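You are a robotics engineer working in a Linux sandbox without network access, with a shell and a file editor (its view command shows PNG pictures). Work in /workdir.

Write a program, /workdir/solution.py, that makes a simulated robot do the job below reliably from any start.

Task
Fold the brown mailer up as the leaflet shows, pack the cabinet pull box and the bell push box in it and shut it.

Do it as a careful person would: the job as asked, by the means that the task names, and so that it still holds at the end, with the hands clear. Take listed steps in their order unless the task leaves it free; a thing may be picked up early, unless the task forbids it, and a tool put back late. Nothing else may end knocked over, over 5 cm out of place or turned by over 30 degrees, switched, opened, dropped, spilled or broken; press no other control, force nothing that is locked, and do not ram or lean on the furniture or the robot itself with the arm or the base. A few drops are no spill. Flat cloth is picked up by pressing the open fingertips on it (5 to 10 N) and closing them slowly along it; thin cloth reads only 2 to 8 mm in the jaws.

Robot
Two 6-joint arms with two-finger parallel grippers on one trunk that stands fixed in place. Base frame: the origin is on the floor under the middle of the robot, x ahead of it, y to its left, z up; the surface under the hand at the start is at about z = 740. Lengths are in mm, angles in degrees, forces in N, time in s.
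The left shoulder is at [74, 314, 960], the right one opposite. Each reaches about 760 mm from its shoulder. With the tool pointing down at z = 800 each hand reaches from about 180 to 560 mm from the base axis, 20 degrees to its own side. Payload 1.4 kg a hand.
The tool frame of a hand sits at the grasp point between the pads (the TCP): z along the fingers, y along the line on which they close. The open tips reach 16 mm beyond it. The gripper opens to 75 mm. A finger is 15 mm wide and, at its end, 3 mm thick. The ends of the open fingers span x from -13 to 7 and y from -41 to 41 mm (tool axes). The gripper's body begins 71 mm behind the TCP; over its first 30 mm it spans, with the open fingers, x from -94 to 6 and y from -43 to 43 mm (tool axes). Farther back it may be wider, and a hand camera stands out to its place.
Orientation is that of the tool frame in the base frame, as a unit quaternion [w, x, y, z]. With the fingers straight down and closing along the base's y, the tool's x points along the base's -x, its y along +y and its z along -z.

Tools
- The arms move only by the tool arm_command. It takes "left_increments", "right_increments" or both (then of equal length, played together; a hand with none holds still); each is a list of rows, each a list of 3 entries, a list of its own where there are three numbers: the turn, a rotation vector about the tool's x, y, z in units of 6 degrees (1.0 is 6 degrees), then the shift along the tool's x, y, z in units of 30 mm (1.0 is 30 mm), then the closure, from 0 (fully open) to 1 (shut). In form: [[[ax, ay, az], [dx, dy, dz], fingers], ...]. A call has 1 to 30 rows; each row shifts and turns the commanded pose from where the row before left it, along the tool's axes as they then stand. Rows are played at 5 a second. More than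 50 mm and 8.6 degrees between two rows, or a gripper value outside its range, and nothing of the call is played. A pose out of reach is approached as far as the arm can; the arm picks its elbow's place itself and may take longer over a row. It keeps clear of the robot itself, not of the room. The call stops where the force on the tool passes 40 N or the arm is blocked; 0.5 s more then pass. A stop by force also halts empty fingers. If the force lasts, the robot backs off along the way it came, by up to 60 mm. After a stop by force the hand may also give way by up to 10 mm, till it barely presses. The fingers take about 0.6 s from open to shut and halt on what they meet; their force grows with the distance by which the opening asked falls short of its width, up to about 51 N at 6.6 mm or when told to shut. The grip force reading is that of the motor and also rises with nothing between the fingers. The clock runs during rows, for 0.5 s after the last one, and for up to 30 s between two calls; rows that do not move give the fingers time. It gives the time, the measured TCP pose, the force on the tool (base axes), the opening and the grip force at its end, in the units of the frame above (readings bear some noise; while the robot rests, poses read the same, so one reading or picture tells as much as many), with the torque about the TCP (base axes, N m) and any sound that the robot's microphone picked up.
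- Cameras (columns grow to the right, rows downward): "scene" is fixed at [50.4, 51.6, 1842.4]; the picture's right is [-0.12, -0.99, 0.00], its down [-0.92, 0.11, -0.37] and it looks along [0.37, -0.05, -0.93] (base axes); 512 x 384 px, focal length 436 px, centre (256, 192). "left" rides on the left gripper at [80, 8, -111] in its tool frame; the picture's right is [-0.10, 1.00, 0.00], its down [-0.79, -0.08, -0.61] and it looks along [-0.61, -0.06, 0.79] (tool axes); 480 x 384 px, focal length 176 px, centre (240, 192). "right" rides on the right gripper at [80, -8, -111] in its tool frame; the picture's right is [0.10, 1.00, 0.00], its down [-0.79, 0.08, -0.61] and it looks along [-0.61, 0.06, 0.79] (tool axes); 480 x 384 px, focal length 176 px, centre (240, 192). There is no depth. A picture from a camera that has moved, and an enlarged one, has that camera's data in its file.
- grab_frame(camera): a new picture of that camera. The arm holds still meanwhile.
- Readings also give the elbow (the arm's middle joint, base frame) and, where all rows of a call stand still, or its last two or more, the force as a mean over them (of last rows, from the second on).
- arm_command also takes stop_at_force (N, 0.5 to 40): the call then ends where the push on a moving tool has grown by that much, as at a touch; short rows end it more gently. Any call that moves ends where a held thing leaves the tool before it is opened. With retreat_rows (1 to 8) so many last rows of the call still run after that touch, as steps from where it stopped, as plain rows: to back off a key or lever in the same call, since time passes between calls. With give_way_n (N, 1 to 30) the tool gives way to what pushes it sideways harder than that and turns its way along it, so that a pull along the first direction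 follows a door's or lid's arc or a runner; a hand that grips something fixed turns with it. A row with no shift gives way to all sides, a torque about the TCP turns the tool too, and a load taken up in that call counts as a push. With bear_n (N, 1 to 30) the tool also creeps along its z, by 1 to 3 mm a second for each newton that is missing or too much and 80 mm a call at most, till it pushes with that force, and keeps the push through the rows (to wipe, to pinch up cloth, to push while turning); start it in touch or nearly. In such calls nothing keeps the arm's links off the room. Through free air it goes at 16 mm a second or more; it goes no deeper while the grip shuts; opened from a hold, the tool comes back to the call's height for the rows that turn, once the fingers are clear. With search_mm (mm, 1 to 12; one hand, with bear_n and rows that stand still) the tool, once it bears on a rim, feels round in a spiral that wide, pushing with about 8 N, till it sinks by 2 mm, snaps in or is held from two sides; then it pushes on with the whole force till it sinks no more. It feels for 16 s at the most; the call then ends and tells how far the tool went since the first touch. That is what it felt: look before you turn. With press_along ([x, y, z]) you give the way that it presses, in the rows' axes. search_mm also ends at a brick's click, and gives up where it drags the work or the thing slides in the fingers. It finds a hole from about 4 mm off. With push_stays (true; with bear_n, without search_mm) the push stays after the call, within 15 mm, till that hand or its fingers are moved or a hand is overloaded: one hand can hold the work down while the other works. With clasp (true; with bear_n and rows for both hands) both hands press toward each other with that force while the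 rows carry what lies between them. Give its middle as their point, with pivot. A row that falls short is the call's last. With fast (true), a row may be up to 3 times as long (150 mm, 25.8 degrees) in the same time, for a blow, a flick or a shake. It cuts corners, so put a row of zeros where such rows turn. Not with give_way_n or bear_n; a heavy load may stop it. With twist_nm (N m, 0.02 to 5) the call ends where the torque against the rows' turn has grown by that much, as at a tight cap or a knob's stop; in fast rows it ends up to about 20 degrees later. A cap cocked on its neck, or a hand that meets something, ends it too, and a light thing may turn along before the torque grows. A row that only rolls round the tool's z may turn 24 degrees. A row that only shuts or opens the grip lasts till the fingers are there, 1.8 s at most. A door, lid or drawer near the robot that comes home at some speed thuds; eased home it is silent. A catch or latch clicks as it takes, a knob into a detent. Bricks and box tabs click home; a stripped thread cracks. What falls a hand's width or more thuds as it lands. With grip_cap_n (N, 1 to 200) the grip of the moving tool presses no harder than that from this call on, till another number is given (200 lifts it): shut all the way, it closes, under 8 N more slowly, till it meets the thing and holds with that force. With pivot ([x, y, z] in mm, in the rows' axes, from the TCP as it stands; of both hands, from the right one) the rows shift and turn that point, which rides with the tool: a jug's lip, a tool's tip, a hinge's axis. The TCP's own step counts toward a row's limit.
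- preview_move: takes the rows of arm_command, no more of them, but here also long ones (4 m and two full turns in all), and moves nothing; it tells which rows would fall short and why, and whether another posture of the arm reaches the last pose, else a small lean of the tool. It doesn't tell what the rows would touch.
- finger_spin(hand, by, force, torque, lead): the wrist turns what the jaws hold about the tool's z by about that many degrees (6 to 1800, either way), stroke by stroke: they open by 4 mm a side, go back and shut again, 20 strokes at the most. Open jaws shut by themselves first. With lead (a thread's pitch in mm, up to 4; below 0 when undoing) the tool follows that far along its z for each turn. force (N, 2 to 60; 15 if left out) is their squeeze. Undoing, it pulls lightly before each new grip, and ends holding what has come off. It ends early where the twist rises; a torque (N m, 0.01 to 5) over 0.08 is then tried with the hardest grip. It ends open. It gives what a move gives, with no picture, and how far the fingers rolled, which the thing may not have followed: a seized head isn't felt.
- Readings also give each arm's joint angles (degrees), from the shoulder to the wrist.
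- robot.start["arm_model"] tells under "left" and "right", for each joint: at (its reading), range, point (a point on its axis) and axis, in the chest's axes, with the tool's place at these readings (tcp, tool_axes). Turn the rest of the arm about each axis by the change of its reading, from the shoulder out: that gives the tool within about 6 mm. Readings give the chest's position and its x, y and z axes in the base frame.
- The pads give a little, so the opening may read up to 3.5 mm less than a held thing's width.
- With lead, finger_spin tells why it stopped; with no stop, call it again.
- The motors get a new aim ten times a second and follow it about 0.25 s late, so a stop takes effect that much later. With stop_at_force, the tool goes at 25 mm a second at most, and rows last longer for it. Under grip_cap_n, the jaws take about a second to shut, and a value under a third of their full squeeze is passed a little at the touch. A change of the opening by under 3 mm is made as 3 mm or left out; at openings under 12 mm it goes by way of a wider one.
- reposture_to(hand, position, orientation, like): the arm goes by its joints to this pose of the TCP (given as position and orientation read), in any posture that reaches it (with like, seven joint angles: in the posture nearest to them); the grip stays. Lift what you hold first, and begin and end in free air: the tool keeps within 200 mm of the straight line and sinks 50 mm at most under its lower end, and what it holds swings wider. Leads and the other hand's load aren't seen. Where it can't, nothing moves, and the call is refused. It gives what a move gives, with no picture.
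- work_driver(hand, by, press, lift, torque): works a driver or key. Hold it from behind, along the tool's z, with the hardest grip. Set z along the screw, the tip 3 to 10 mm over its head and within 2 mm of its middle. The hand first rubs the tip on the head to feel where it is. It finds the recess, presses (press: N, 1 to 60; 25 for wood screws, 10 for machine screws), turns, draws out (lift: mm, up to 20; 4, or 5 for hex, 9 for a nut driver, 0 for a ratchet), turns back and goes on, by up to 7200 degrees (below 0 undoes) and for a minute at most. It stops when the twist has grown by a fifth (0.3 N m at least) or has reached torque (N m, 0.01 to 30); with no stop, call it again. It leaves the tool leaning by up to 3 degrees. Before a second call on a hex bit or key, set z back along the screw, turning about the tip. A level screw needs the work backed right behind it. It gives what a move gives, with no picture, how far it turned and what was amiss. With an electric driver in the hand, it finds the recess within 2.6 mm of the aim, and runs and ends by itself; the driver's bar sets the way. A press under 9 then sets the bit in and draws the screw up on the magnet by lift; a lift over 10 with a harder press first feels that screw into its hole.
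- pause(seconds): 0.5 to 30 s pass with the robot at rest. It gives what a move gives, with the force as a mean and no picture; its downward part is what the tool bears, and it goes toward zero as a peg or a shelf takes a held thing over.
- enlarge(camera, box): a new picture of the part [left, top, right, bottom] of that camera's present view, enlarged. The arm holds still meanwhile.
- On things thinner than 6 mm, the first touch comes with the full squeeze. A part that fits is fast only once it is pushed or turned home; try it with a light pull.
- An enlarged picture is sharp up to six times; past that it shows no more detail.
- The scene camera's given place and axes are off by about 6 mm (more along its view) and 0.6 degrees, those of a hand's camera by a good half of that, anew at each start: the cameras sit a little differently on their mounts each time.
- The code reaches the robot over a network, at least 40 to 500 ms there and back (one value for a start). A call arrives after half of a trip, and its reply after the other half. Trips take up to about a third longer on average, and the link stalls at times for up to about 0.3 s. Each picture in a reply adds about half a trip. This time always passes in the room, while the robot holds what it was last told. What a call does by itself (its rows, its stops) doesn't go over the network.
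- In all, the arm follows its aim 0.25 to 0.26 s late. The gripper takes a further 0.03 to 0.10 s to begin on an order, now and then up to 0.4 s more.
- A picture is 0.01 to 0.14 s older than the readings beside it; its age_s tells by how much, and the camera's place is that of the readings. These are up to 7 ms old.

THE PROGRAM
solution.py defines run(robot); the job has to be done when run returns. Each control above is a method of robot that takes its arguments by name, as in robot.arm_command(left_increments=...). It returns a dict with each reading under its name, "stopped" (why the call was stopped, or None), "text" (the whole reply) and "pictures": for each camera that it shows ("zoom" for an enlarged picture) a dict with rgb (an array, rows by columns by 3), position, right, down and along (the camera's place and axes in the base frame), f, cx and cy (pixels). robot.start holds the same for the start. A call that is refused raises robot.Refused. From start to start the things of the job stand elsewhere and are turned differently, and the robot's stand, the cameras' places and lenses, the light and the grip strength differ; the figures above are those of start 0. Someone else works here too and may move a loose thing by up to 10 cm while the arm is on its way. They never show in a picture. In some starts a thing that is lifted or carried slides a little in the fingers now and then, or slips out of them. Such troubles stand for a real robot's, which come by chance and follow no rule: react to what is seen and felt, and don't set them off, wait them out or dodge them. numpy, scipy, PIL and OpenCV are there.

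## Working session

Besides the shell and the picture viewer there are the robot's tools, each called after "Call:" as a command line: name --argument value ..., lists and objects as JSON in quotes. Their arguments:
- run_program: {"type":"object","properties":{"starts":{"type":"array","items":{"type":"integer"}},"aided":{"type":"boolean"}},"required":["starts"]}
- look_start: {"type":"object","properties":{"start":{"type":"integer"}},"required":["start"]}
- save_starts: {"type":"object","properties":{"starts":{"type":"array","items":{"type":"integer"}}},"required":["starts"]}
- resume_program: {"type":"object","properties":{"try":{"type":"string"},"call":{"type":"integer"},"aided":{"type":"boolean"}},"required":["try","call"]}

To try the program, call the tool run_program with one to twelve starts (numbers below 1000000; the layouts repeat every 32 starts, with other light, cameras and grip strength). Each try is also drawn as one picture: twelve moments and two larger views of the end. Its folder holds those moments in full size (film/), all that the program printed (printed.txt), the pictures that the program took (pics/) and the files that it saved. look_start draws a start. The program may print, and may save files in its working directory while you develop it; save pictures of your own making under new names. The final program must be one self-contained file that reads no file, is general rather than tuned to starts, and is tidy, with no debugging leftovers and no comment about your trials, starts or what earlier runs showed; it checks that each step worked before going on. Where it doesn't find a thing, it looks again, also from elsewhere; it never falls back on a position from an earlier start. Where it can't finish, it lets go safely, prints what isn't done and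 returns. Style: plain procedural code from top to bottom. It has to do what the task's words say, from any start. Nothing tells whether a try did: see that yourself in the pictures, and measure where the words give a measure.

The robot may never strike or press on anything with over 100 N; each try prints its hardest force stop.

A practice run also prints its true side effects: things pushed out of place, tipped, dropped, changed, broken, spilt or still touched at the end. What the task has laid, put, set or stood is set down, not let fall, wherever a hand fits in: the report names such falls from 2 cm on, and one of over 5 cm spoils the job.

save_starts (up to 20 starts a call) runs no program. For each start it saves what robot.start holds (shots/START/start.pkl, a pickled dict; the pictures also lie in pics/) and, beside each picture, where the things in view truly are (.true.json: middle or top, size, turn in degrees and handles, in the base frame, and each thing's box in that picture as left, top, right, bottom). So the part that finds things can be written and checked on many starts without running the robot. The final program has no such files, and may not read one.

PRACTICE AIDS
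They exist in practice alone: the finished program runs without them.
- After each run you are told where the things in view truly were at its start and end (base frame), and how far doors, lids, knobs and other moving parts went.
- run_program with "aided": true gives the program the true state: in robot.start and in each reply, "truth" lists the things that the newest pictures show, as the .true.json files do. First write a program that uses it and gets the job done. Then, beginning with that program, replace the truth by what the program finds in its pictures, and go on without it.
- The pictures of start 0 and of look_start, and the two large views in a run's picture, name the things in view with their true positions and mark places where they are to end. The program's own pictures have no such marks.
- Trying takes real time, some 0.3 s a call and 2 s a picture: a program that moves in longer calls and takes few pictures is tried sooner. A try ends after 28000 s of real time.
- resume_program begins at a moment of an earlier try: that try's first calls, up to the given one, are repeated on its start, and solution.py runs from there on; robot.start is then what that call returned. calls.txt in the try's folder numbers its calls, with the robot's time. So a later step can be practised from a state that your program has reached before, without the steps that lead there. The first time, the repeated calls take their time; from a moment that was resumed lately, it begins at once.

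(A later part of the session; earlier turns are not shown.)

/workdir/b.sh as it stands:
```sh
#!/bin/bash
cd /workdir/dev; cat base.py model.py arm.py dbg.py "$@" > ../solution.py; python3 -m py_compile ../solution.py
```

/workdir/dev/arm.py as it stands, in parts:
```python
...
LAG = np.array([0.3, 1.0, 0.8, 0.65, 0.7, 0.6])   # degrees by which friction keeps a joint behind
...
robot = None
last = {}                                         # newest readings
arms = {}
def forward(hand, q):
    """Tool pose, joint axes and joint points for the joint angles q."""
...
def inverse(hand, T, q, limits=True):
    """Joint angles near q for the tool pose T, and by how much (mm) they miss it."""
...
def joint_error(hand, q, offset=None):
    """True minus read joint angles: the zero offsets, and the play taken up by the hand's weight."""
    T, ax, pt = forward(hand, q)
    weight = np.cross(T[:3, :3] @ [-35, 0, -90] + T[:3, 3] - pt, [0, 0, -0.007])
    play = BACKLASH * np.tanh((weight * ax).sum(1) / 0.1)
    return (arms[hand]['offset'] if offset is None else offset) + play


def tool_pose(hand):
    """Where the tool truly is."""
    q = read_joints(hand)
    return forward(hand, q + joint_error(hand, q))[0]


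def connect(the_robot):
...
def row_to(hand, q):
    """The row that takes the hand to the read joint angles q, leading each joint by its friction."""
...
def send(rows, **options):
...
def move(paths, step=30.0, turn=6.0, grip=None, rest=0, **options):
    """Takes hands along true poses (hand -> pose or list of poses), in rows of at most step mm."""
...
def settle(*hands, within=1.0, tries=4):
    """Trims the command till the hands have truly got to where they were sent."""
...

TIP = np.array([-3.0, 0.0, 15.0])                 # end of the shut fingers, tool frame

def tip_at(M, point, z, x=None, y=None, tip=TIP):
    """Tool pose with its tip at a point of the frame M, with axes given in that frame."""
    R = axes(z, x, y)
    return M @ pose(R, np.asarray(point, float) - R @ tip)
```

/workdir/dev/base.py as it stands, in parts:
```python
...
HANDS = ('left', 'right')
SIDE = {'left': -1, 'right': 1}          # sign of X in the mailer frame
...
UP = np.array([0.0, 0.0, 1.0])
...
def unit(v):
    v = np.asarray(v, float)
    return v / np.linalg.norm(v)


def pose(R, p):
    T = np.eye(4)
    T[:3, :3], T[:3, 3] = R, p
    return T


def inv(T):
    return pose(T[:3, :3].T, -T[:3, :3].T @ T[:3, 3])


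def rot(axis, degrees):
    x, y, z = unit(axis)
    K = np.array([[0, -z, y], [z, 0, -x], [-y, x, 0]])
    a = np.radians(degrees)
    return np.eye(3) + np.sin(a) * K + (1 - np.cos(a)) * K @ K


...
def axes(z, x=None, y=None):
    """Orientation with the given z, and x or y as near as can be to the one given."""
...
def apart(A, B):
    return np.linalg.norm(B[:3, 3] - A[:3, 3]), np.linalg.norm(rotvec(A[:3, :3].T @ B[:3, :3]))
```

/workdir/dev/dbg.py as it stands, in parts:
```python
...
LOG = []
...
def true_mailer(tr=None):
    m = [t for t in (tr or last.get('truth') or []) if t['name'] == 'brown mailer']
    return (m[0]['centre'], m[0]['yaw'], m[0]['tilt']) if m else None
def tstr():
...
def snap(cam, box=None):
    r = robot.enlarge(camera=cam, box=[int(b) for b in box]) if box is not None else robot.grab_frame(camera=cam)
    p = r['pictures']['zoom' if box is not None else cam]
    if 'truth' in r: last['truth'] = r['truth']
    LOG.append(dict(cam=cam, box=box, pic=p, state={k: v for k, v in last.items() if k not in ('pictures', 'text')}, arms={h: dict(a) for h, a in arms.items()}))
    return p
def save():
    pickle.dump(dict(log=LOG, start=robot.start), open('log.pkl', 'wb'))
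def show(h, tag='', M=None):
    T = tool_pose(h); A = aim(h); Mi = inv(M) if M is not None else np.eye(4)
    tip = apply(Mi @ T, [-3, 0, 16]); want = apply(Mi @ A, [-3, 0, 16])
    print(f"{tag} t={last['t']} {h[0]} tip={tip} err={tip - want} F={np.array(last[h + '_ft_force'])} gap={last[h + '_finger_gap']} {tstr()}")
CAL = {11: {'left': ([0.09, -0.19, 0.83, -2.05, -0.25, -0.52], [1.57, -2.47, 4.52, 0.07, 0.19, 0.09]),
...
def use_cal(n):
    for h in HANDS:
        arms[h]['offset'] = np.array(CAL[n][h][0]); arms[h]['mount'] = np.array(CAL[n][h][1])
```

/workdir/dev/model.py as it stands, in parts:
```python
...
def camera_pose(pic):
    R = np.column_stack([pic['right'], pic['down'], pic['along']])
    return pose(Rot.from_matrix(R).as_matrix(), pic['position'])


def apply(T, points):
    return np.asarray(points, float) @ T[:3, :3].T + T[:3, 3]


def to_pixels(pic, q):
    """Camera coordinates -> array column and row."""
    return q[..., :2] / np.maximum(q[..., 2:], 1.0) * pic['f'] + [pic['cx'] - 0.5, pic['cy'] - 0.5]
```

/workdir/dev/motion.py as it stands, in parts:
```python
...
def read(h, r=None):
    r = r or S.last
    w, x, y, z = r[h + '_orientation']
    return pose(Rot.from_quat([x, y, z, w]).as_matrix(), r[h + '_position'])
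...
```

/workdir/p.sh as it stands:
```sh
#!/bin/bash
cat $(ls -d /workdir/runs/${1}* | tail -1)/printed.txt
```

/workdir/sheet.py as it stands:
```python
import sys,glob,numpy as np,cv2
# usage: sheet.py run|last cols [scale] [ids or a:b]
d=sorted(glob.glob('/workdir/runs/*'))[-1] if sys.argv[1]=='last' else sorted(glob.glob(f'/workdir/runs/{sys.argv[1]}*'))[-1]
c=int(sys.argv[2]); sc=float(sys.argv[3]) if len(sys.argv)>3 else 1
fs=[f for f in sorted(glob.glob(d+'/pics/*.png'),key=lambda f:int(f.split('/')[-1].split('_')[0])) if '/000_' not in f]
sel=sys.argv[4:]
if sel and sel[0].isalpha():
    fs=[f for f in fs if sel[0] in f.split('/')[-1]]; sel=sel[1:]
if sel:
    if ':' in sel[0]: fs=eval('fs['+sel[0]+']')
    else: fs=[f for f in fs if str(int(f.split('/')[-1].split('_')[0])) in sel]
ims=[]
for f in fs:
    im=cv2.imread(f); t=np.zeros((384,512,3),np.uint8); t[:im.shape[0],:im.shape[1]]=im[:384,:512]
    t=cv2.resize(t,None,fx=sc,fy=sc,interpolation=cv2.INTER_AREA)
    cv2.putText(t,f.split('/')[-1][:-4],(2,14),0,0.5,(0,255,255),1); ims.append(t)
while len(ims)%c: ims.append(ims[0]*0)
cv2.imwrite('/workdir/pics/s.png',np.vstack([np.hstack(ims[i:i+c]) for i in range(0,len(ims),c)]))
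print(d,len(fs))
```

```bash
cd /workdir; ./p.sh | head -20; python3 sheet.py last 3
```

```text
 t=12.9 l tip=[-54.3  23.6   2.9] err=[ 0.2 -1.3  9.8] F=[-1.2  2.8  9. ] gap=0.0 ([369.0, 14.0, 741.0], -94.0, 0) 
 t=12.9 r tip=[  37.6 -138.8    1. ] err=[-2.2  1.2  3.9] F=[0.9 0.8 7. ] gap=0.0 ([369.0, 14.0, 741.0], -94.0, 0) 
push t=15.3 r tip=[  38.6 -136.2    0.9] err=[ -1.2 -14.2   3.8] F=[-6.  -3.6  6.9] gap=0.0 ([369.0, 14.0, 741.0], -94.0, 0) 
th4 t=16.5 r tip=[  39.6 -128.9    2.3] err=[-0.2 -8.5  1.2] F=[-3.5 -1.  -1.7] gap=0.0 ([369.0, 13.0, 741.0], -94.0, 0) 
th10 t=18.0 r tip=[  40.1 -128.2    2.8] err=[  0.4 -10.1  -4.2] F=[-2.   0.3 -3.9] gap=0.0 ([370.0, 13.0, 741.0], -94.0, 0) 
th16 t=19.4 r tip=[  37.4 -120.1    9.8] err=[-2.3 -4.8 -2.7] F=[-0.3 -0.3 -3.4] gap=0.0 ([370.0, 13.0, 741.0], -93.0, 0) 
th22 t=20.8 r tip=[  38.6 -116.3   13.7] err=[-1.2 -4.3 -3.8] F=[-0.6 -0.1 -3.6] gap=0.0 ([370.0, 13.0, 741.0], -93.0, 0) 
th28 t=22.0 r tip=[  39.  -113.5   18.7] err=[-0.8 -5.2 -3.2] F=[-1.3  0.4 -3. ] gap=0.0 ([370.0, 13.0, 741.0], -93.0, 0) 
th34 t=23.2 r tip=[  38.3 -108.1   23. ] err=[-1.5 -3.9 -2.9] F=[-1.5 -0.4 -4. ] gap=0.0 ([370.0, 13.0, 741.0], -93.0, 0) 
th40 t=24.4 r tip=[  40.8 -103.5   25.1] err=[ 1.  -3.7 -4. ] F=[-1.1 -0.1 -3. ] gap=0.0 ([370.0, 13.0, 741.0], -93.0, 0) 
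th55 t=26.5 r tip=[ 39.8 -93.7  33.3] err=[ 0.1 -3.5 -4.7] F=[-0.9 -0.1 -3.3] gap=0.0 ([370.0, 13.0, 741.0], -93.0, 0) 
th70 t=28.3 r tip=[ 39.1 -81.3  42. ] err=[-0.7 -2.7 -2. ] F=[-2.8 -2.6 -0.8] gap=0.0 ([370.0, 13.0, 741.0], -93.0, 0) 
th85 t=30.1 r tip=[ 39.9 -67.5  45.1] err=[ 0.2 -1.7 -1.8] F=[-4.4 -3.7  0.8] gap=0.0 ([370.0, 13.0, 741.0], -93.0, 0) 
th100 t=31.9 r tip=[ 40.1 -54.7  44.3] err=[ 0.3 -1.8 -2. ] F=[-4.7 -4.5  0.2] gap=0.0 ([370.0, 13.0, 741.0], -93.0, 0) 
back t=34.6 r tip=[  41.8 -132.2   47.1] err=[ 2.  -2.2 -1.9] F=[ 3.2  4.  -1.8] gap=0.0 ([370.0, 13.0, 741.0], -93.0, 0) 
wait t=45.2 r tip=[  41.6 -132.4   47.3] err=[ 1.8 -2.4 -1.7] F=[ 2.1  2.9 -1.4] gap=0.0 ([370.0, 13.0, 741.0], -93.0, 0) 
top115 t=49.1 r tip=[ 39.9 -41.7  43.8] err=[ 0.2 -1.3 -0.5] F=[-4.8 -3.2  1. ] gap=0.0 ([370.0, 13.0, 741.0], -93.0, 0) 
back t=52.3 r tip=[  41.  -106.6   22.3] err=[ 1.3 -1.8 -1.8] F=[ 0.9 -0.1  2.9] gap=0.0 ([370.0, 13.0, 741.0], -93.0, 0) 
wait t=57.9 r tip=[  41.1 -106.9   21.7] err=[ 1.3 -2.1 -2.4] F=[ 1.2 -1.   2.3] gap=0.0 ([370.0, 13.0, 741.0], -93.0, 0) 
top130 t=61.4 r tip=[ 39.5 -30.4  35.7] err=[-0.2 -1.  -1.6] F=[-6.  -3.1  1.9] gap=0.0 ([370.0, 13.0, 741.0], -93.0, 0) 
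/workdir/runs/009_start11 7
```

View /workdir/pics/s.png

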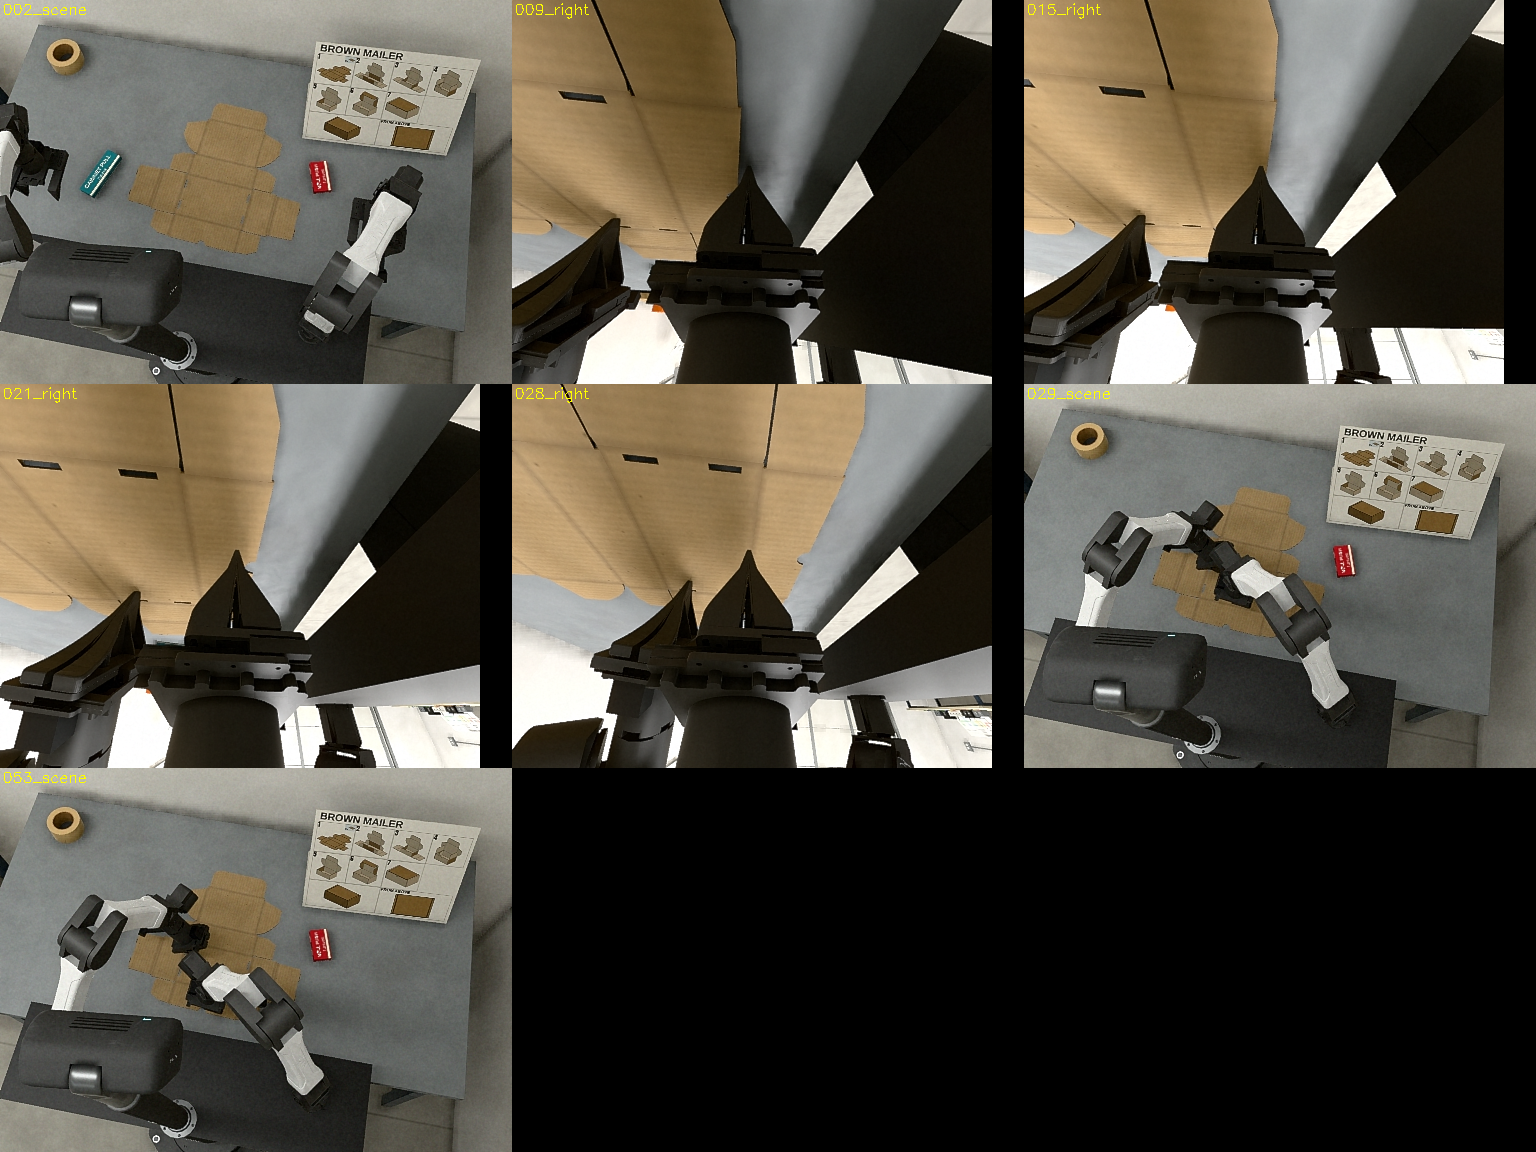

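```bash
cd /workdir && cat > dev/e5.py <<'EOF'
def run(r):
    connect(r); use_cal(11)
    down=axes([0,0,-1],x=[-1,0,0])
    move({h:pose(down,[250,-SIDE[h]*400,950]) for h in HANDS})
    p=robot.start['pictures']['scene']; C=camera_pose(p)
    P=np.array([480,-40,1000.]); v=unit(P-C[:3,3]); z=unit([420,260,0]); z=unit(z-v*(z@v))
    for x,g in ((-v,0),(-v,1),(np.cross(z,v),1),(np.cross(z,v),0)):
        move({'right':pose(axes(z,x=x),P)},grip=g,rest=4); settle('right'); show('right')
        for back,w in ((40,44),(130,90)):
            u,vv=to_pixels(p,apply(inv(C),P-back*z)); snap('scene',[u-w,vv-w*.75,u+w,vv+w*.75]); LOG[-1]['tool']=tool_pose('right')
    save()
EOF
./b.sh e5.py
```

```text
(no output)
```

Call:
run_program --starts '[11]'

```text
start 11: the program crashed; ended at 3 s after 1 calls; force stops 0; side effects: none; picture: runs/010_start11/film.png
truly, at the start (base frame, mm): brown mailer middle [369.0, 14.0, 741.0], turned -94.0 degrees; cabinet pull box middle [390.0, 347.0, 750.0], turned -19.0 degrees; brown mailer inside top [373.0, 13.0, 743.0], turned -94.0 degrees; bell push box middle [494.0, -270.0, 750.0], turned 17.0 degrees; brown mailer left front ear middle [284.0, 142.0, 741.0], turned to -0.0 degrees (shut 90.0, open 0.0); brown mailer left outer wall middle [378.0, 145.0, 741.0], turned to 0.0 degrees (shut 90.0, open 0.0); brown mailer left wall top middle [380.0, 182.0, 741.0], turned to 0.0 degrees (shut 90.0, open 0.0); brown mailer front wall middle [275.0, 20.0, 741.0], turned to 0.0 degrees (shut 90.0, open 0.0); brown mailer left inner wall middle [383.0, 218.0, 741.0], turned to 0.0 degrees (shut 90.0, open 0.0); brown mailer right front ear middle [267.0, -102.0, 741.0], turned to -0.0 degrees (shut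 90.0, open 0.0); brown mailer left back ear middle [471.0, 130.0, 741.0], turned to 0.0 degrees (shut 90.0, open 0.0); brown mailer right outer wall middle [360.0, -118.0, 741.0], turned to 0.0 degrees (shut 90.0, open 0.0); brown mailer right wall top middle [358.0, -155.0, 741.0], turned to 0.0 degrees (shut 90.0, open 0.0); brown mailer back wall middle [464.0, 7.0, 741.0], turned to -0.0 degrees (shut 90.0, open 0.0); brown mailer right inner wall middle [355.0, -191.0, 741.0], turned to 0.0 degrees (shut 90.0, open 0.0); brown mailer right back ear middle [454.0, -115.0, 741.0], turned to 0.0 degrees (shut 90.0, open 0.0)
truly, at the end (base frame, mm): brown mailer middle [369.0, 14.0, 741.0], turned -94.0 degrees; cabinet pull box middle [390.0, 347.0, 750.0], turned -19.0 degrees; brown mailer inside top [373.0, 13.0, 743.0], turned -94.0 degrees; bell push box middle [494.0, -270.0, 750.0], turned 17.0 degrees; brown mailer left inner wall middle [383.0, 218.0, 741.0], turned to 0.0 degrees (shut 90.0, open 0.0); brown mailer right inner wall middle [355.0, -191.0, 741.0], turned to 0.0 degrees (shut 90.0, open 0.0); brown mailer left wall top middle [380.0, 182.0, 741.0], turned to 0.0 degrees (shut 90.0, open 0.0); brown mailer left front ear middle [284.0, 142.0, 741.0], turned to -0.0 degrees (shut 90.0, open 0.0); brown mailer right wall top middle [358.0, -155.0, 741.0], turned to 0.0 degrees (shut 90.0, open 0.0); brown mailer left outer wall middle [378.0, 145.0, 741.0], turned to 0.0 degrees (shut 90.0, open 0.0); brown mailer right front ear middle [267.0, -102.0, 741.0], turned to -0.0 degrees (shut 90.0, open 0.0); brown mailer right outer wall middle [360.0, -118.0, 741.0], turned to 0.0 degrees (shut 90.0, open 0.0); brown mailer right back ear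 middle [454.0, -115.0, 741.0], turned to 0.0 degrees (shut 90.0, open 0.0); brown mailer left back ear middle [471.0, 130.0, 741.0], turned to 0.0 degrees (shut 90.0, open 0.0); brown mailer front wall middle [275.0, 20.0, 741.0], turned to 0.0 degrees (shut 90.0, open 0.0)
truly, parts that move: brown mailer left front ear turns from 90 (shut) to 0 (open) degrees: -0 at the start, -0 to -0 on the way, -0 at the end; brown mailer left outer wall turns from 90 (shut) to 0 (open) degrees: 0 at the start, 0 to 0 on the way, 0 at the end; brown mailer left wall top turns from 90 (shut) to 0 (open) degrees: 0 at the start, 0 to 0 on the way, 0 at the end; brown mailer front wall turns from 90 (shut) to 0 (open) degrees: 0 at the start, 0 to 0 on the way, 0 at the end; brown mailer left inner wall turns from 90 (shut) to 0 (open) degrees: 0 at the start, 0 to 0 on the way, 0 at the end; brown mailer right front ear turns from 90 (shut) to 0 (open) degrees: -0 at the start, -0 to -0 on the way, -0 at the end; brown mailer left back ear turns from 90 (shut) to 0 (open) degrees: 0 at the start, 0 to 0 on the way, 0 at the end; brown mailer right outer wall turns from 90 (shut) to 0 (open) degrees: 0 at the start, 0 to 0 on the way, 0 at the end
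Traceback (most recent call last):
  File "solution.py", line 361, in run
    p=robot.start['pictures']['scene']; C=camera_pose(p)
                                          ~~~~~~~~~~~^^^
  File "solution.py", line 153, in camera_pose
    return pose(Rot.from_matrix(R).as_matrix(), pic['position'])
                ^^^
NameError: name 'Rot' is not defined. Did you mean: 'rot'?
```

```bash
cd /workdir; cat > dev/lib.py <<'EOF'
import glob,sys,os
for _f in ('base','model','arm','dbg'): exec(open(f'/workdir/dev/{_f}.py').read())
def load(n=''):
    return pickle.load(open(sorted(glob.glob(f'/workdir/runs/{n}*'))[-1]+'/log.pkl','rb'))
EOF
cat > t.py <<'EOF'
exec(open('/workdir/dev/lib.py').read())
L=load()['log']; outs=[]
for k,(ax,sc,zr,wr) in ((0,(1,4,(25,-105),(-80,80))),(2,(1,4,(25,-105),(-80,80))),(4,(0,4,(25,-105),(-110,50))),(5,(0,2,(25,-235),(-170,150)))):
    e=L[k]; Z,W=np.meshgrid(np.arange(zr[0],zr[1],-1/sc),np.arange(*wr,1/sc),indexing='ij')
    P=np.zeros(Z.shape+(3,)); P[...,2]=Z; P[...,ax]=W
    if ax==1: P[...,0]=-10
    uv=to_pixels(e['pic'],apply(inv(camera_pose(e['pic']))@e['tool'],P)).astype('f4')
    im=cv2.remap(e['pic']['rgb'],uv[...,0],uv[...,1],cv2.INTER_CUBIC); im=(255*(im/255.)**0.55).astype('u1')[...,::-1].copy()
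    st=80//sc
    for z in range(-240,25,st):
        for w in range(-160,160,st):
            cv2.drawMarker(im,(int((w-wr[0])*sc),int((zr[0]-z)*sc)),(0,0,255),0,6)
            cv2.putText(im,str(w),(int((w-wr[0])*sc),10),0,.4,(0,255,255)); cv2.putText(im,str(z),(0,int((zr[0]-z)*sc)),0,.4,(0,255,255))
    outs.append(im)
cv2.imwrite('pics/s.png',np.vstack([np.hstack(outs[:2]),np.hstack(outs[2:])]))
EOF
python3 t.py
```

```text
Traceback (most recent call last):
  File "/workdir/t.py", line 2, in <module>
    L=load()['log']; outs=[]
      ~~~~^^
  File "<string>", line 4, in load
FileNotFoundError: [Errno 2] No such file or directory: '/workdir/runs/010_start11/log.pkl'
```

View /workdir/pics/s.png

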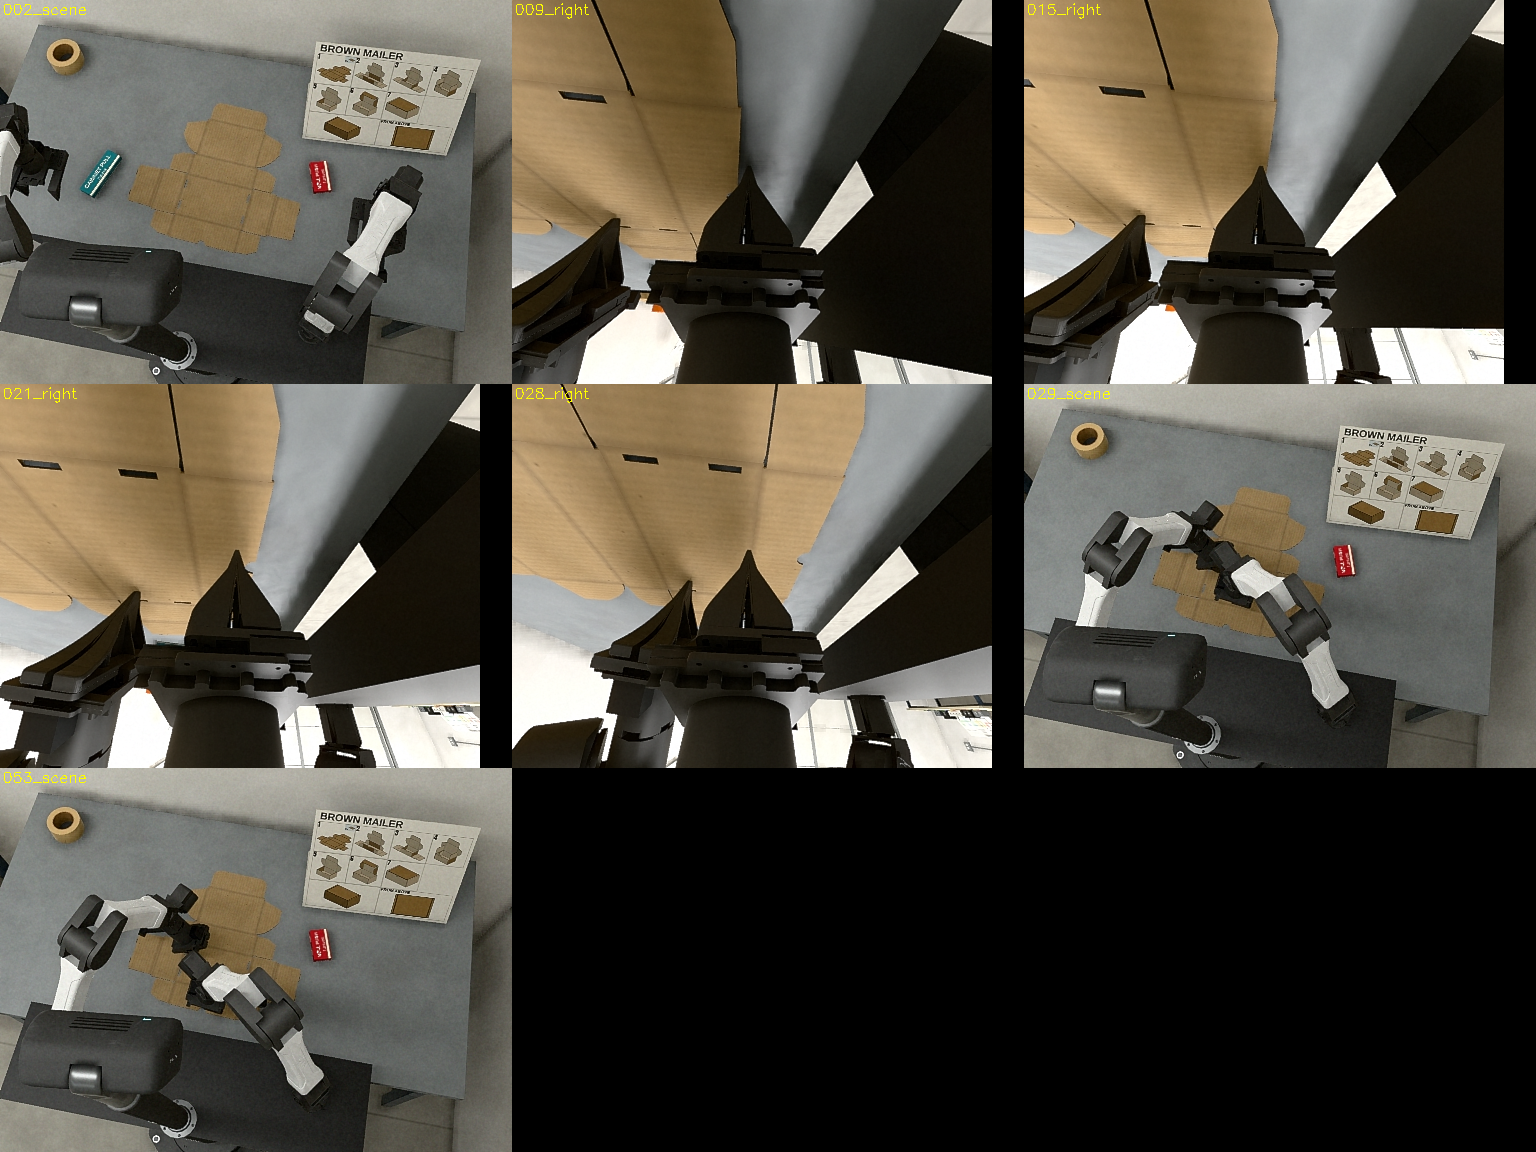

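```bash
cd /workdir && sed -i 's/Rot\.from_matrix/Rotation.from_matrix/' dev/model.py && cat > dry.py <<'EOF'
# kinematic dry run of solution.py: dry.py START
import sys,pickle,runpy,numpy as np,os,json,glob
from scipy.spatial.transform import Rotation as R
st=pickle.load(open(f'/workdir/shots/{sys.argv[1]}/start.pkl','rb'))
st['truth']=json.load(open(f'/workdir/shots/{sys.argv[1]}/pics/000_scene.true.json'))['things']
os.makedirs('/tmp/dry',exist_ok=True); os.chdir('/tmp/dry')
G=runpy.run_path('/workdir/solution.py'); g=G['run'].__globals__
class Robot:
    class Refused(Exception): pass
    start=st
    def __init__(s):
        s.s={k:v for k,v in st.items() if k not in('pictures','arm_model')}; s.T={}; s.n=0
        for h in('left','right'):
            w,x,y,z=st[h+'_orientation']; s.T[h]=g['pose'](R.from_quat([x,y,z,w]).as_matrix(),st[h+'_position'])
    def arm_command(s,**k):
        for h in('left','right'):
            rows=k.get(h+'_increments')
            if not rows: continue
            assert len(rows)<=30
            for a,d,f in rows:
                assert np.linalg.norm(a)*6<=8.6 and np.linalg.norm(d)*30<=50 and 0<=f<=1,(a,d,f)
                s.T[h]=s.T[h]@g['twist'](np.r_[np.array(d)*30,np.array(a)*6])
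            q=g['arms'][h]['q']; T=g['forward'](h,q)[0]
            x,y,z,w=R.from_matrix(T[:3,:3]).as_quat(); s.s[h+'_orientation']=[w,x,y,z]; s.s[h+'_position']=list(T[:3,3]); s.s[h+'_joint angles']=list(np.insert(q,2,0)); s.s[h+'_finger_gap']=75*(1-f); n=len(rows)
        s.s['t']=round(s.s['t']+n*.2+.7,1); return dict(s.s,pictures={})
    def pause(s,seconds): s.s['t']+=seconds; return dict(s.s)
    def grab_frame(s,camera): return dict(pictures=st['pictures'])
    def enlarge(s,camera,box): return dict(pictures={'zoom':st['pictures'][camera]})
r=Robot(); G['run'](r); print('dry ok, t=',r.s['t'])
EOF
./b.sh e5.py && python3 dry.py 11
```

```text
out of reach right [ 480.  -40. 1000.] 457 [-10. 102. 175. -88.   5. 118.]Traceback (most recent call last):
  File "/workdir/dry.py", line 29, in <module>
    r=Robot(); G['run'](r); print('dry ok, t=',r.s['t'])
               ~~~~~~~~^^^
  File "/workdir/solution.py", line 364, in run
    move({'right':pose(axes(z,x=x),P)},grip=g,rest=4); settle('right'); show('right')
    ~~~~^^^^^^^^^^^^^^^^^^^^^^^^^^^^^^^^^^^^^^^^^^^^^
  File "/workdir/solution.py", line 293, in move
    return send(rows, **options)
  File "/workdir/solution.py", line 263, in send
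    last.update(robot.arm_command(**{h + '_increments': r[i:i + 30] for h, r in rows.items()}, **options))
                ~~~~~~~~~~~~~~~~~^^^^^^^^^^^^^^^^^^^^^^^^^^^^^^^^^^^^^^^^^^^^^^^^^^^^^^^^^^^^^^^^^^^^^^^^
  File "/workdir/dry.py", line 21, in arm_command
    assert np.linalg.norm(a)*6<=8.6 and np.linalg.norm(d)*30<=50 and 0<=f<=1,(a,d,f)
           ^^^^^^^^^^^^^^^^^^^^^^^^^^^^^^^^^^^^^^^^^^^^^^^^^^^^^^^^^^^^^^^^^
AssertionError: ([-0.8847072745346284, 0.020591242179045247, -2.5158789829412496], [-0.15240622692942718, -0.2631053155014683, 0.5502245240762221], 0.0)
```

```bash
cd /workdir && cat >> dev/arm.py <<'EOF'


def posture(hand, T):
    """Joint angles for the tool pose T from the arm's nominal measures, and the degrees left to the nearest limit."""
    s = SIDE[hand]
    wrist = T[:3, :3] @ [-44.3, 0, -166] + T[:3, 3] - [60, -300 * s, 960]
    yaw = np.degrees(np.arctan2(wrist[1], wrist[0]))
    R = rot(UP, -yaw) @ T[:3, :3]
    pitch = np.degrees(np.arctan2(R[0, 2], R[2, 2]))
    pitch += 360 * (pitch < -60)
    out = np.hypot(*wrist[:2]) - 20 - 74 * np.sin(np.radians(pitch))
    up = wrist[2] - 74 * np.cos(np.radians(pitch))
    span = np.hypot(out, up)
    bend = np.arccos(np.clip((span ** 2 - 264 ** 2 - 252.3 ** 2) / (2 * 264 * 252.3), -1, 1))
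    shoulder = np.degrees(np.arctan2(out, up) - np.arctan2(252.3 * np.sin(bend), 264 + 252.3 * np.cos(bend)))
    elbow = np.degrees(bend) + 13.76
    q = np.array([s * yaw, shoulder, elbow, pitch - shoulder - elbow,
                  90 - s * np.degrees(np.arcsin(R[1, 2])), s * np.degrees(np.arctan2(R[1, 0], R[1, 1]))])
    low, high = arms[hand]['range'].T
    return q, min((q - low).min(), (high - q).min(), (512 - span) / 2)


def swing(goals, grip=None, rest=0):
    """Takes hands to true poses in free air, by their joints."""
    ends = {}
    for hand, T in goals.items():
        q = inverse(hand, T, posture(hand, T)[0])[0]
        ends[hand] = (arms[hand]['q'], q - joint_error(hand, q))
        if grip is not None:
            arms[hand]['grip'] = grip
    n = 1
    for hand, (a, b) in ends.items():
        poses = [forward(hand, a + s * (b - a))[0] for s in np.linspace(0, 1, 9)]
        gaps = np.array([apart(A, B) for A, B in zip(poses, poses[1:])]).max(0) * 8
        n = max(n, int(np.ceil(max(gaps[0] / 32, gaps[1] / 5.5))))
    shares = list(np.arange(1, n + 1) / n) + [1] * rest
    return send({hand: [row_to(hand, a + s * (b - a)) for s in shares] for hand, (a, b) in ends.items()})
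EOF
sed -i "s/move({'right':pose(axes(z,x=x),P)},grip=g,rest=4)/print(posture('right',pose(axes(z,x=x),P))); swing({'right':pose(axes(z,x=x),P)},grip=g,rest=4)/; s/((-v,0),(-v,1)/((v,0),(v,1)/; s/P=np.array(\[480,-40,1000.\])/P=np.array([540,0,1000.])/" dev/e5.py; ./b.sh e5.py && python3 dry.py 11
```

```text
(array([  31.3,   46.1,  118.2, -102.9,   85.7,   -6.9]), np.float64(-14.94904371401546))
 t=9.0 r tip=[553.5  10.  933.8] err=[0. 0. 0.] F=[ 0.  -1.  -0.5] gap=75.0 ([369.0, 14.0, 741.0], -94.0, 0) 
(array([  31.3,   46.1,  118.2, -102.9,   85.7,   -6.9]), np.float64(-14.94904371401546))
 t=10.7 r tip=[553.5  10.  933.8] err=[0. 0. 0.] F=[ 0.  -1.  -0.5] gap=0.0 ([369.0, 14.0, 741.0], -94.0, 0) 
(array([  24.6,   55.1,  109.5, -103.7,   79.8,   86.4]), np.float64(-15.690872000009577))
 t=15.6 r tip=[566.3  11.9 931.2] err=[0. 0. 0.] F=[ 0.  -1.  -0.5] gap=0.0 ([369.0, 14.0, 741.0], -94.0, 0) 
(array([  24.6,   55.1,  109.5, -103.7,   79.8,   86.4]), np.float64(-15.690872000009577))
 t=17.3 r tip=[566.3  11.9 931.2] err=[0. 0. 0.] F=[ 0.  -1.  -0.5] gap=75.0 ([369.0, 14.0, 741.0], -94.0, 0) 
dry ok, t= 17.3
```

```bash
cd /workdir && sed -i "s/P=np.array(\[540,0,1000.\])/P=np.array([600,60,1100.])/" dev/e5.py; ./b.sh e5.py && python3 dry.py 11 | grep array
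```

```text
(array([ 33.4,  47.2,  89.5, -80.7,  87. ,  -7.4]), np.float64(7.273827358506111))
(array([ 33.4,  47.2,  89.5, -80.7,  87. ,  -7.4]), np.float64(7.273827358506111))
(array([ 27.9,  56. ,  80.3, -80.6,  82.4,  85.7]), np.float64(7.358572113299942))
(array([ 27.9,  56. ,  80.3, -80.6,  82.4,  85.7]), np.float64(7.358572113299942))
```

Call:
run_program --starts '[11]'

```text
start 11: the program ran to its end; ended at 37 s after 29 calls; force stops 0; side effects: none; picture: runs/011_start11/film.png
truly, at the start (base frame, mm): brown mailer middle [369.0, 14.0, 741.0], turned -94.0 degrees; cabinet pull box middle [390.0, 347.0, 750.0], turned -19.0 degrees; brown mailer inside top [373.0, 13.0, 743.0], turned -94.0 degrees; bell push box middle [494.0, -270.0, 750.0], turned 17.0 degrees; brown mailer left front ear middle [284.0, 142.0, 741.0], turned to -0.0 degrees (shut 90.0, open 0.0); brown mailer left outer wall middle [378.0, 145.0, 741.0], turned to 0.0 degrees (shut 90.0, open 0.0); brown mailer left wall top middle [380.0, 182.0, 741.0], turned to 0.0 degrees (shut 90.0, open 0.0); brown mailer front wall middle [275.0, 20.0, 741.0], turned to 0.0 degrees (shut 90.0, open 0.0); brown mailer left inner wall middle [383.0, 218.0, 741.0], turned to 0.0 degrees (shut 90.0, open 0.0); brown mailer right front ear middle [267.0, -102.0, 741.0], turned to -0.0 degrees (shut 90.0, open 0.0); brown mailer left back ear middle [471.0, 130.0, 741.0], turned to 0.0 degrees (shut 90.0, open 0.0); brown mailer right outer wall middle [360.0, -118.0, 741.0], turned to 0.0 degrees (shut 90.0, open 0.0); brown mailer right wall top middle [358.0, -155.0, 741.0], turned to 0.0 degrees (shut 90.0, open 0.0); brown mailer back wall middle [464.0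, 7.0, 741.0], turned to -0.0 degrees (shut 90.0, open 0.0); brown mailer right inner wall middle [355.0, -191.0, 741.0], turned to 0.0 degrees (shut 90.0, open 0.0); brown mailer right back ear middle [454.0, -115.0, 741.0], turned to 0.0 degrees (shut 90.0, open 0.0)
truly, at the end (base frame, mm): brown mailer middle [369.0, 14.0, 741.0], turned -94.0 degrees; cabinet pull box middle [390.0, 347.0, 750.0], turned -19.0 degrees; brown mailer inside top [373.0, 13.0, 743.0], turned -94.0 degrees; bell push box middle [494.0, -270.0, 750.0], turned 17.0 degrees; brown mailer left inner wall middle [383.0, 218.0, 741.0], turned to 0.0 degrees (shut 90.0, open 0.0); brown mailer left wall top middle [380.0, 182.0, 741.0], turned to 0.0 degrees (shut 90.0, open 0.0); brown mailer left front ear middle [284.0, 142.0, 741.0], turned to -0.0 degrees (shut 90.0, open 0.0); brown mailer left outer wall middle [378.0, 145.0, 741.0], turned to 0.0 degrees (shut 90.0, open 0.0); brown mailer left lid wing middle [565.0, 113.0, 741.0], turned to 0.0 degrees (shut 90.0, open 0.0); brown mailer lid middle [557.0, 1.0, 741.0], turned to -0.0 degrees (shut 90.0, open 0.0); brown mailer tuck flap middle [647.0, -5.0, 741.0], turned to -0.0 degrees (shut 90.0, open 0.0); brown mailer left back ear middle [471.0, 130.0, 741.0], turned to 0.0 degrees (shut 90.0, open 0.0); brown mailer back wall middle [464.0, 7.0, 741.0], turned to -0.0 degrees (shut 90.0, open 0.0); brown mailer right lid wing middle [550.0, -111.0, 741.0], turned to 0.0 degrees (shut 90.0, open 0.0); brown mailer right back ear middle [454.0, -115.0, 741.0], turned to 0.0 degrees (shut 90.0, open 0.0); brown mailer front wall middle [275.0, 20.0, 741.0], turned to 0.0 degrees (shut 90.0, open 0.0)
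truly, parts that move: brown mailer left front ear turns from 90 (shut) to 0 (open) degrees: -0 at the start, -0 to -0 on the way, -0 at the end; brown mailer left outer wall turns from 90 (shut) to 0 (open) degrees: 0 at the start, 0 to 0 on the way, 0 at the end; brown mailer left wall top turns from 90 (shut) to 0 (open) degrees: 0 at the start, 0 to 0 on the way, 0 at the end; brown mailer front wall turns from 90 (shut) to 0 (open) degrees: 0 at the start, 0 to 0 on the way, 0 at the end; brown mailer left inner wall turns from 90 (shut) to 0 (open) degrees: 0 at the start, 0 to 0 on the way, 0 at the end; brown mailer right front ear turns from 90 (shut) to 0 (open) degrees: -0 at the start, -0 to -0 on the way, -0 at the end; brown mailer left back ear turns from 90 (shut) to 0 (open) degrees: 0 at the start, 0 to 0 on the way, 0 at the end; brown mailer right outer wall turns from 90 (shut) to 0 (open) degrees: 0 at the start, 0 to 0 on the way, 0 at the end
(array([ 33.4,  47.2,  89.5, -80.7,  87. ,  -7.4]), np.float64(7.273827358506111))
 t=13.7 r tip=[ 609.4   66.  1112.8] err=[ 0.4 -1.4  1.5] F=[-4.  -2.3  1.6] gap=74.9 None 
(array([ 33.4,  47.2,  89.5, -80.7,  87. ,  -7.4]), np.float64(7.273827358506111))
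 t=20.1 r tip=[ 609.9   66.7 1110.9] err=[ 0.9 -0.7 -0.5] F=[1.2 0.7 0.1] gap=0.0 None 
(array([ 27.9,  56. ,  80.3, -80.6,  82.4,  85.7]), np.float64(7.358572113299942))
 t=29.4 r tip=[ 613.1   65.  1108.7] err=[ 1.  -0.5 -0.6] F=[ 4.9  2.7 -1.1] gap=0.0 None 
(array([ 27.9,  56. ,  80.3, -80.6,  82.4,  85.7]), np.float64(7.358572113299942))
 t=36.4 r tip=[ 611.    66.3 1108. ] err=[-1.2  0.8 -1.3] F=[-2.1 -1.5 -1.7] gap=74.9 None
```

```bash
cd /workdir; rm pics/s.png; python3 t.py
```

```text
(no output)
```

View /workdir/pics/s.png

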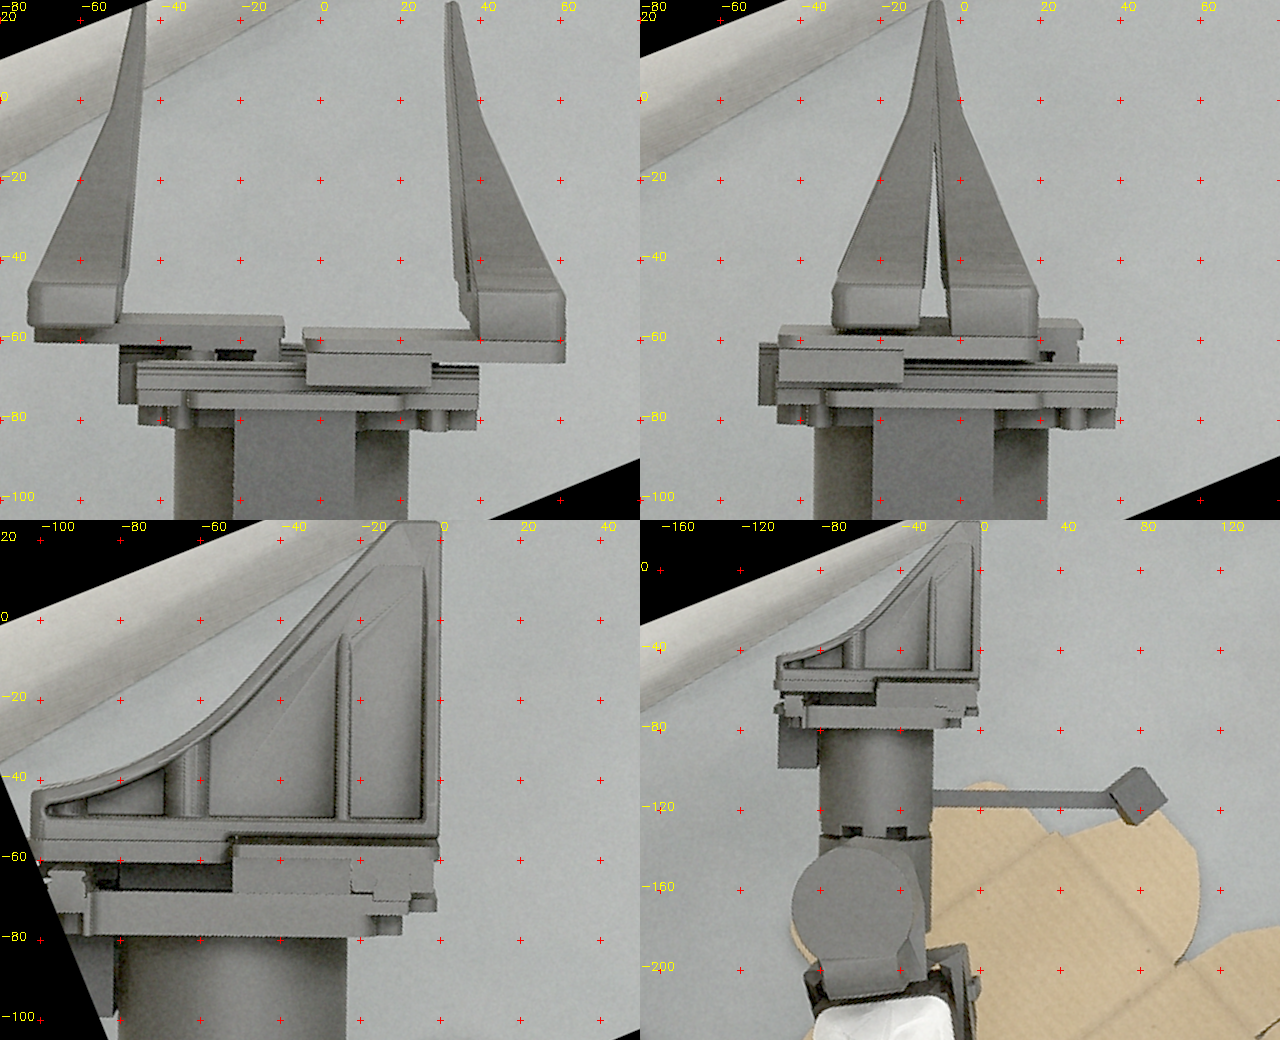

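```bash
cd /workdir
cat > t.py <<'EOF'
exec(open('/workdir/dev/lib.py').read())
def hit(p,uv,z):
    C=camera_pose(p); d=C[:3,:3]@[(uv[0]-p['cx'])/p['f'],(uv[1]-p['cy'])/p['f'],1]; return C[:3,3]+d*(z-C[2,3])/d[2]
S=lambda i:pickle.load(open(f'shots/{i}/start.pkl','rb'))['pictures']['scene']
for z in (880,893):
    print(z,hit(S(15),(427,247),z),hit(S(15),(440,350),z),hit(S(15),(116,383),z),hit(S(11),(371,297),z),hit(S(11),(0,323),z),hit(S(3),(14,352),z),hit(S(3),(428,365),z))
# table corners
print(hit(S(15),(7,97),740),hit(S(15),(15,318),740),hit(S(15),(475,246),740),hit(S(15),(432,100),740))
print(hit(S(11),(39,25),740),hit(S(11),(475,93),740),hit(S(11),(465,331),740))
print(hit(S(1),(0,205),740),hit(S(1),(300,380),740),hit(S(4),(150,345),740),hit(S(4),(500,215),740))
EOF
python3 t.py
sed -i 's/TIP = np.array(\[-3.0, 0.0, 15.0\])/TIP = np.array([1.5, 0.0, 15.0])/' dev/arm.py
python3 - <<'EOF'
s=open('/workdir/dev/dbg.py').read()
s=s.replace("def show(h, tag='', M=None):","def show(h, tag='', M=None, tip=(1.5, 0, 15)):").replace("tip = apply(Mi @ T, [-3, 0, 16]); want = apply(Mi @ A, [-3, 0, 16])","want = apply(Mi @ A, tip); tip = apply(Mi @ T, tip)").replace(" gap={last[h + '_finger_gap']}"," g={last[h + '_finger_gap']:.0f}").replace("return (m[0]['centre'], m[0]['yaw'], m[0]['tilt']) if m else None","return '%d,%d,%d,%d,%d' % (*m[0]['centre'], m[0]['yaw'], m[0]['tilt']) if m else ''").replace(" t={last['t']} "," ")
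open('/workdir/dev/dbg.py','w').write(s)
EOF
cat > dev/e4.py <<'EOF'
def run(r):
    connect(r); use_cal(11)
    M=pose(rot(UP,-94),[369,14,741.5])
    down=axes([0,0,-1],x=[-1,0,0])
    swing({h:pose(down,[250,-SIDE[h]*400,950]) for h in HANDS})
    snap('scene')
    FT=[1.5,37.5,15]
    L=lambda z: tip_at(M,[-70,-10,z],[0.75,0.1,-1],x=[-1,0,0])
    R=lambda Y,Z,al=15: tip_at(M,[78,Y,Z],[-0.1,np.tan(np.radians(al)),-1],x=[1,0,0],tip=FT)
    arms['left']['grip']=1
    swing({'left':L(60),'right':R(-134,60)})
    move({'left':L(10),'right':R(-134,10)},step=15,rest=2); settle(*HANDS)
    move({'left':L(-16),'right':R(-134,-1)},step=3,rest=2)
    show('left','',M); show('right','',M,FT)
    move({'right':R(-105,-1)},step=3,rest=1); show('right','push',M,FT)
    snap('right')
    for Z in range(1,22,3):
        move({'right':R(-105,Z)},step=3,rest=1); show('right',f'Z{Z}',M,FT)
    snap('right')
    save()
EOF
./b.sh e4.py && python3 dry.py 11 | tail -1
```

```text
880 [ 162.  -433.3  880. ] [ -96.7 -404.2  880. ] [-48.9 417.2 880. ] [ 168.  -430.9  880. ] [-51.8 422.5 880. ] [-69.7 428.7 880. ] [ 174.1 -422.1  880. ]
893 [ 162.  -427.7  893. ] [ -93.4 -398.9  893. ] [-46.2 412.4 893. ] [ 165.3 -428.5  893. ] [-52.2 416.2 893. ] [-66.3 422.4 893. ] [ 174.1 -416.8  893. ]
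[846.3 749.6 740. ] [143.9 746.  740. ] [ 141.8 -638.9  740. ] [ 623.8 -624.   740. ]
[878.3 699.2 740. ] [ 878.8 -705.6  740. ] [ 153.3 -706.3  740. ]
[200.4 520.7 740. ] [ 210.  -377.1  740. ] [236.5 332.  740. ] [ 161.2 -618.2  740. ]
dry ok, t= 23.2
```

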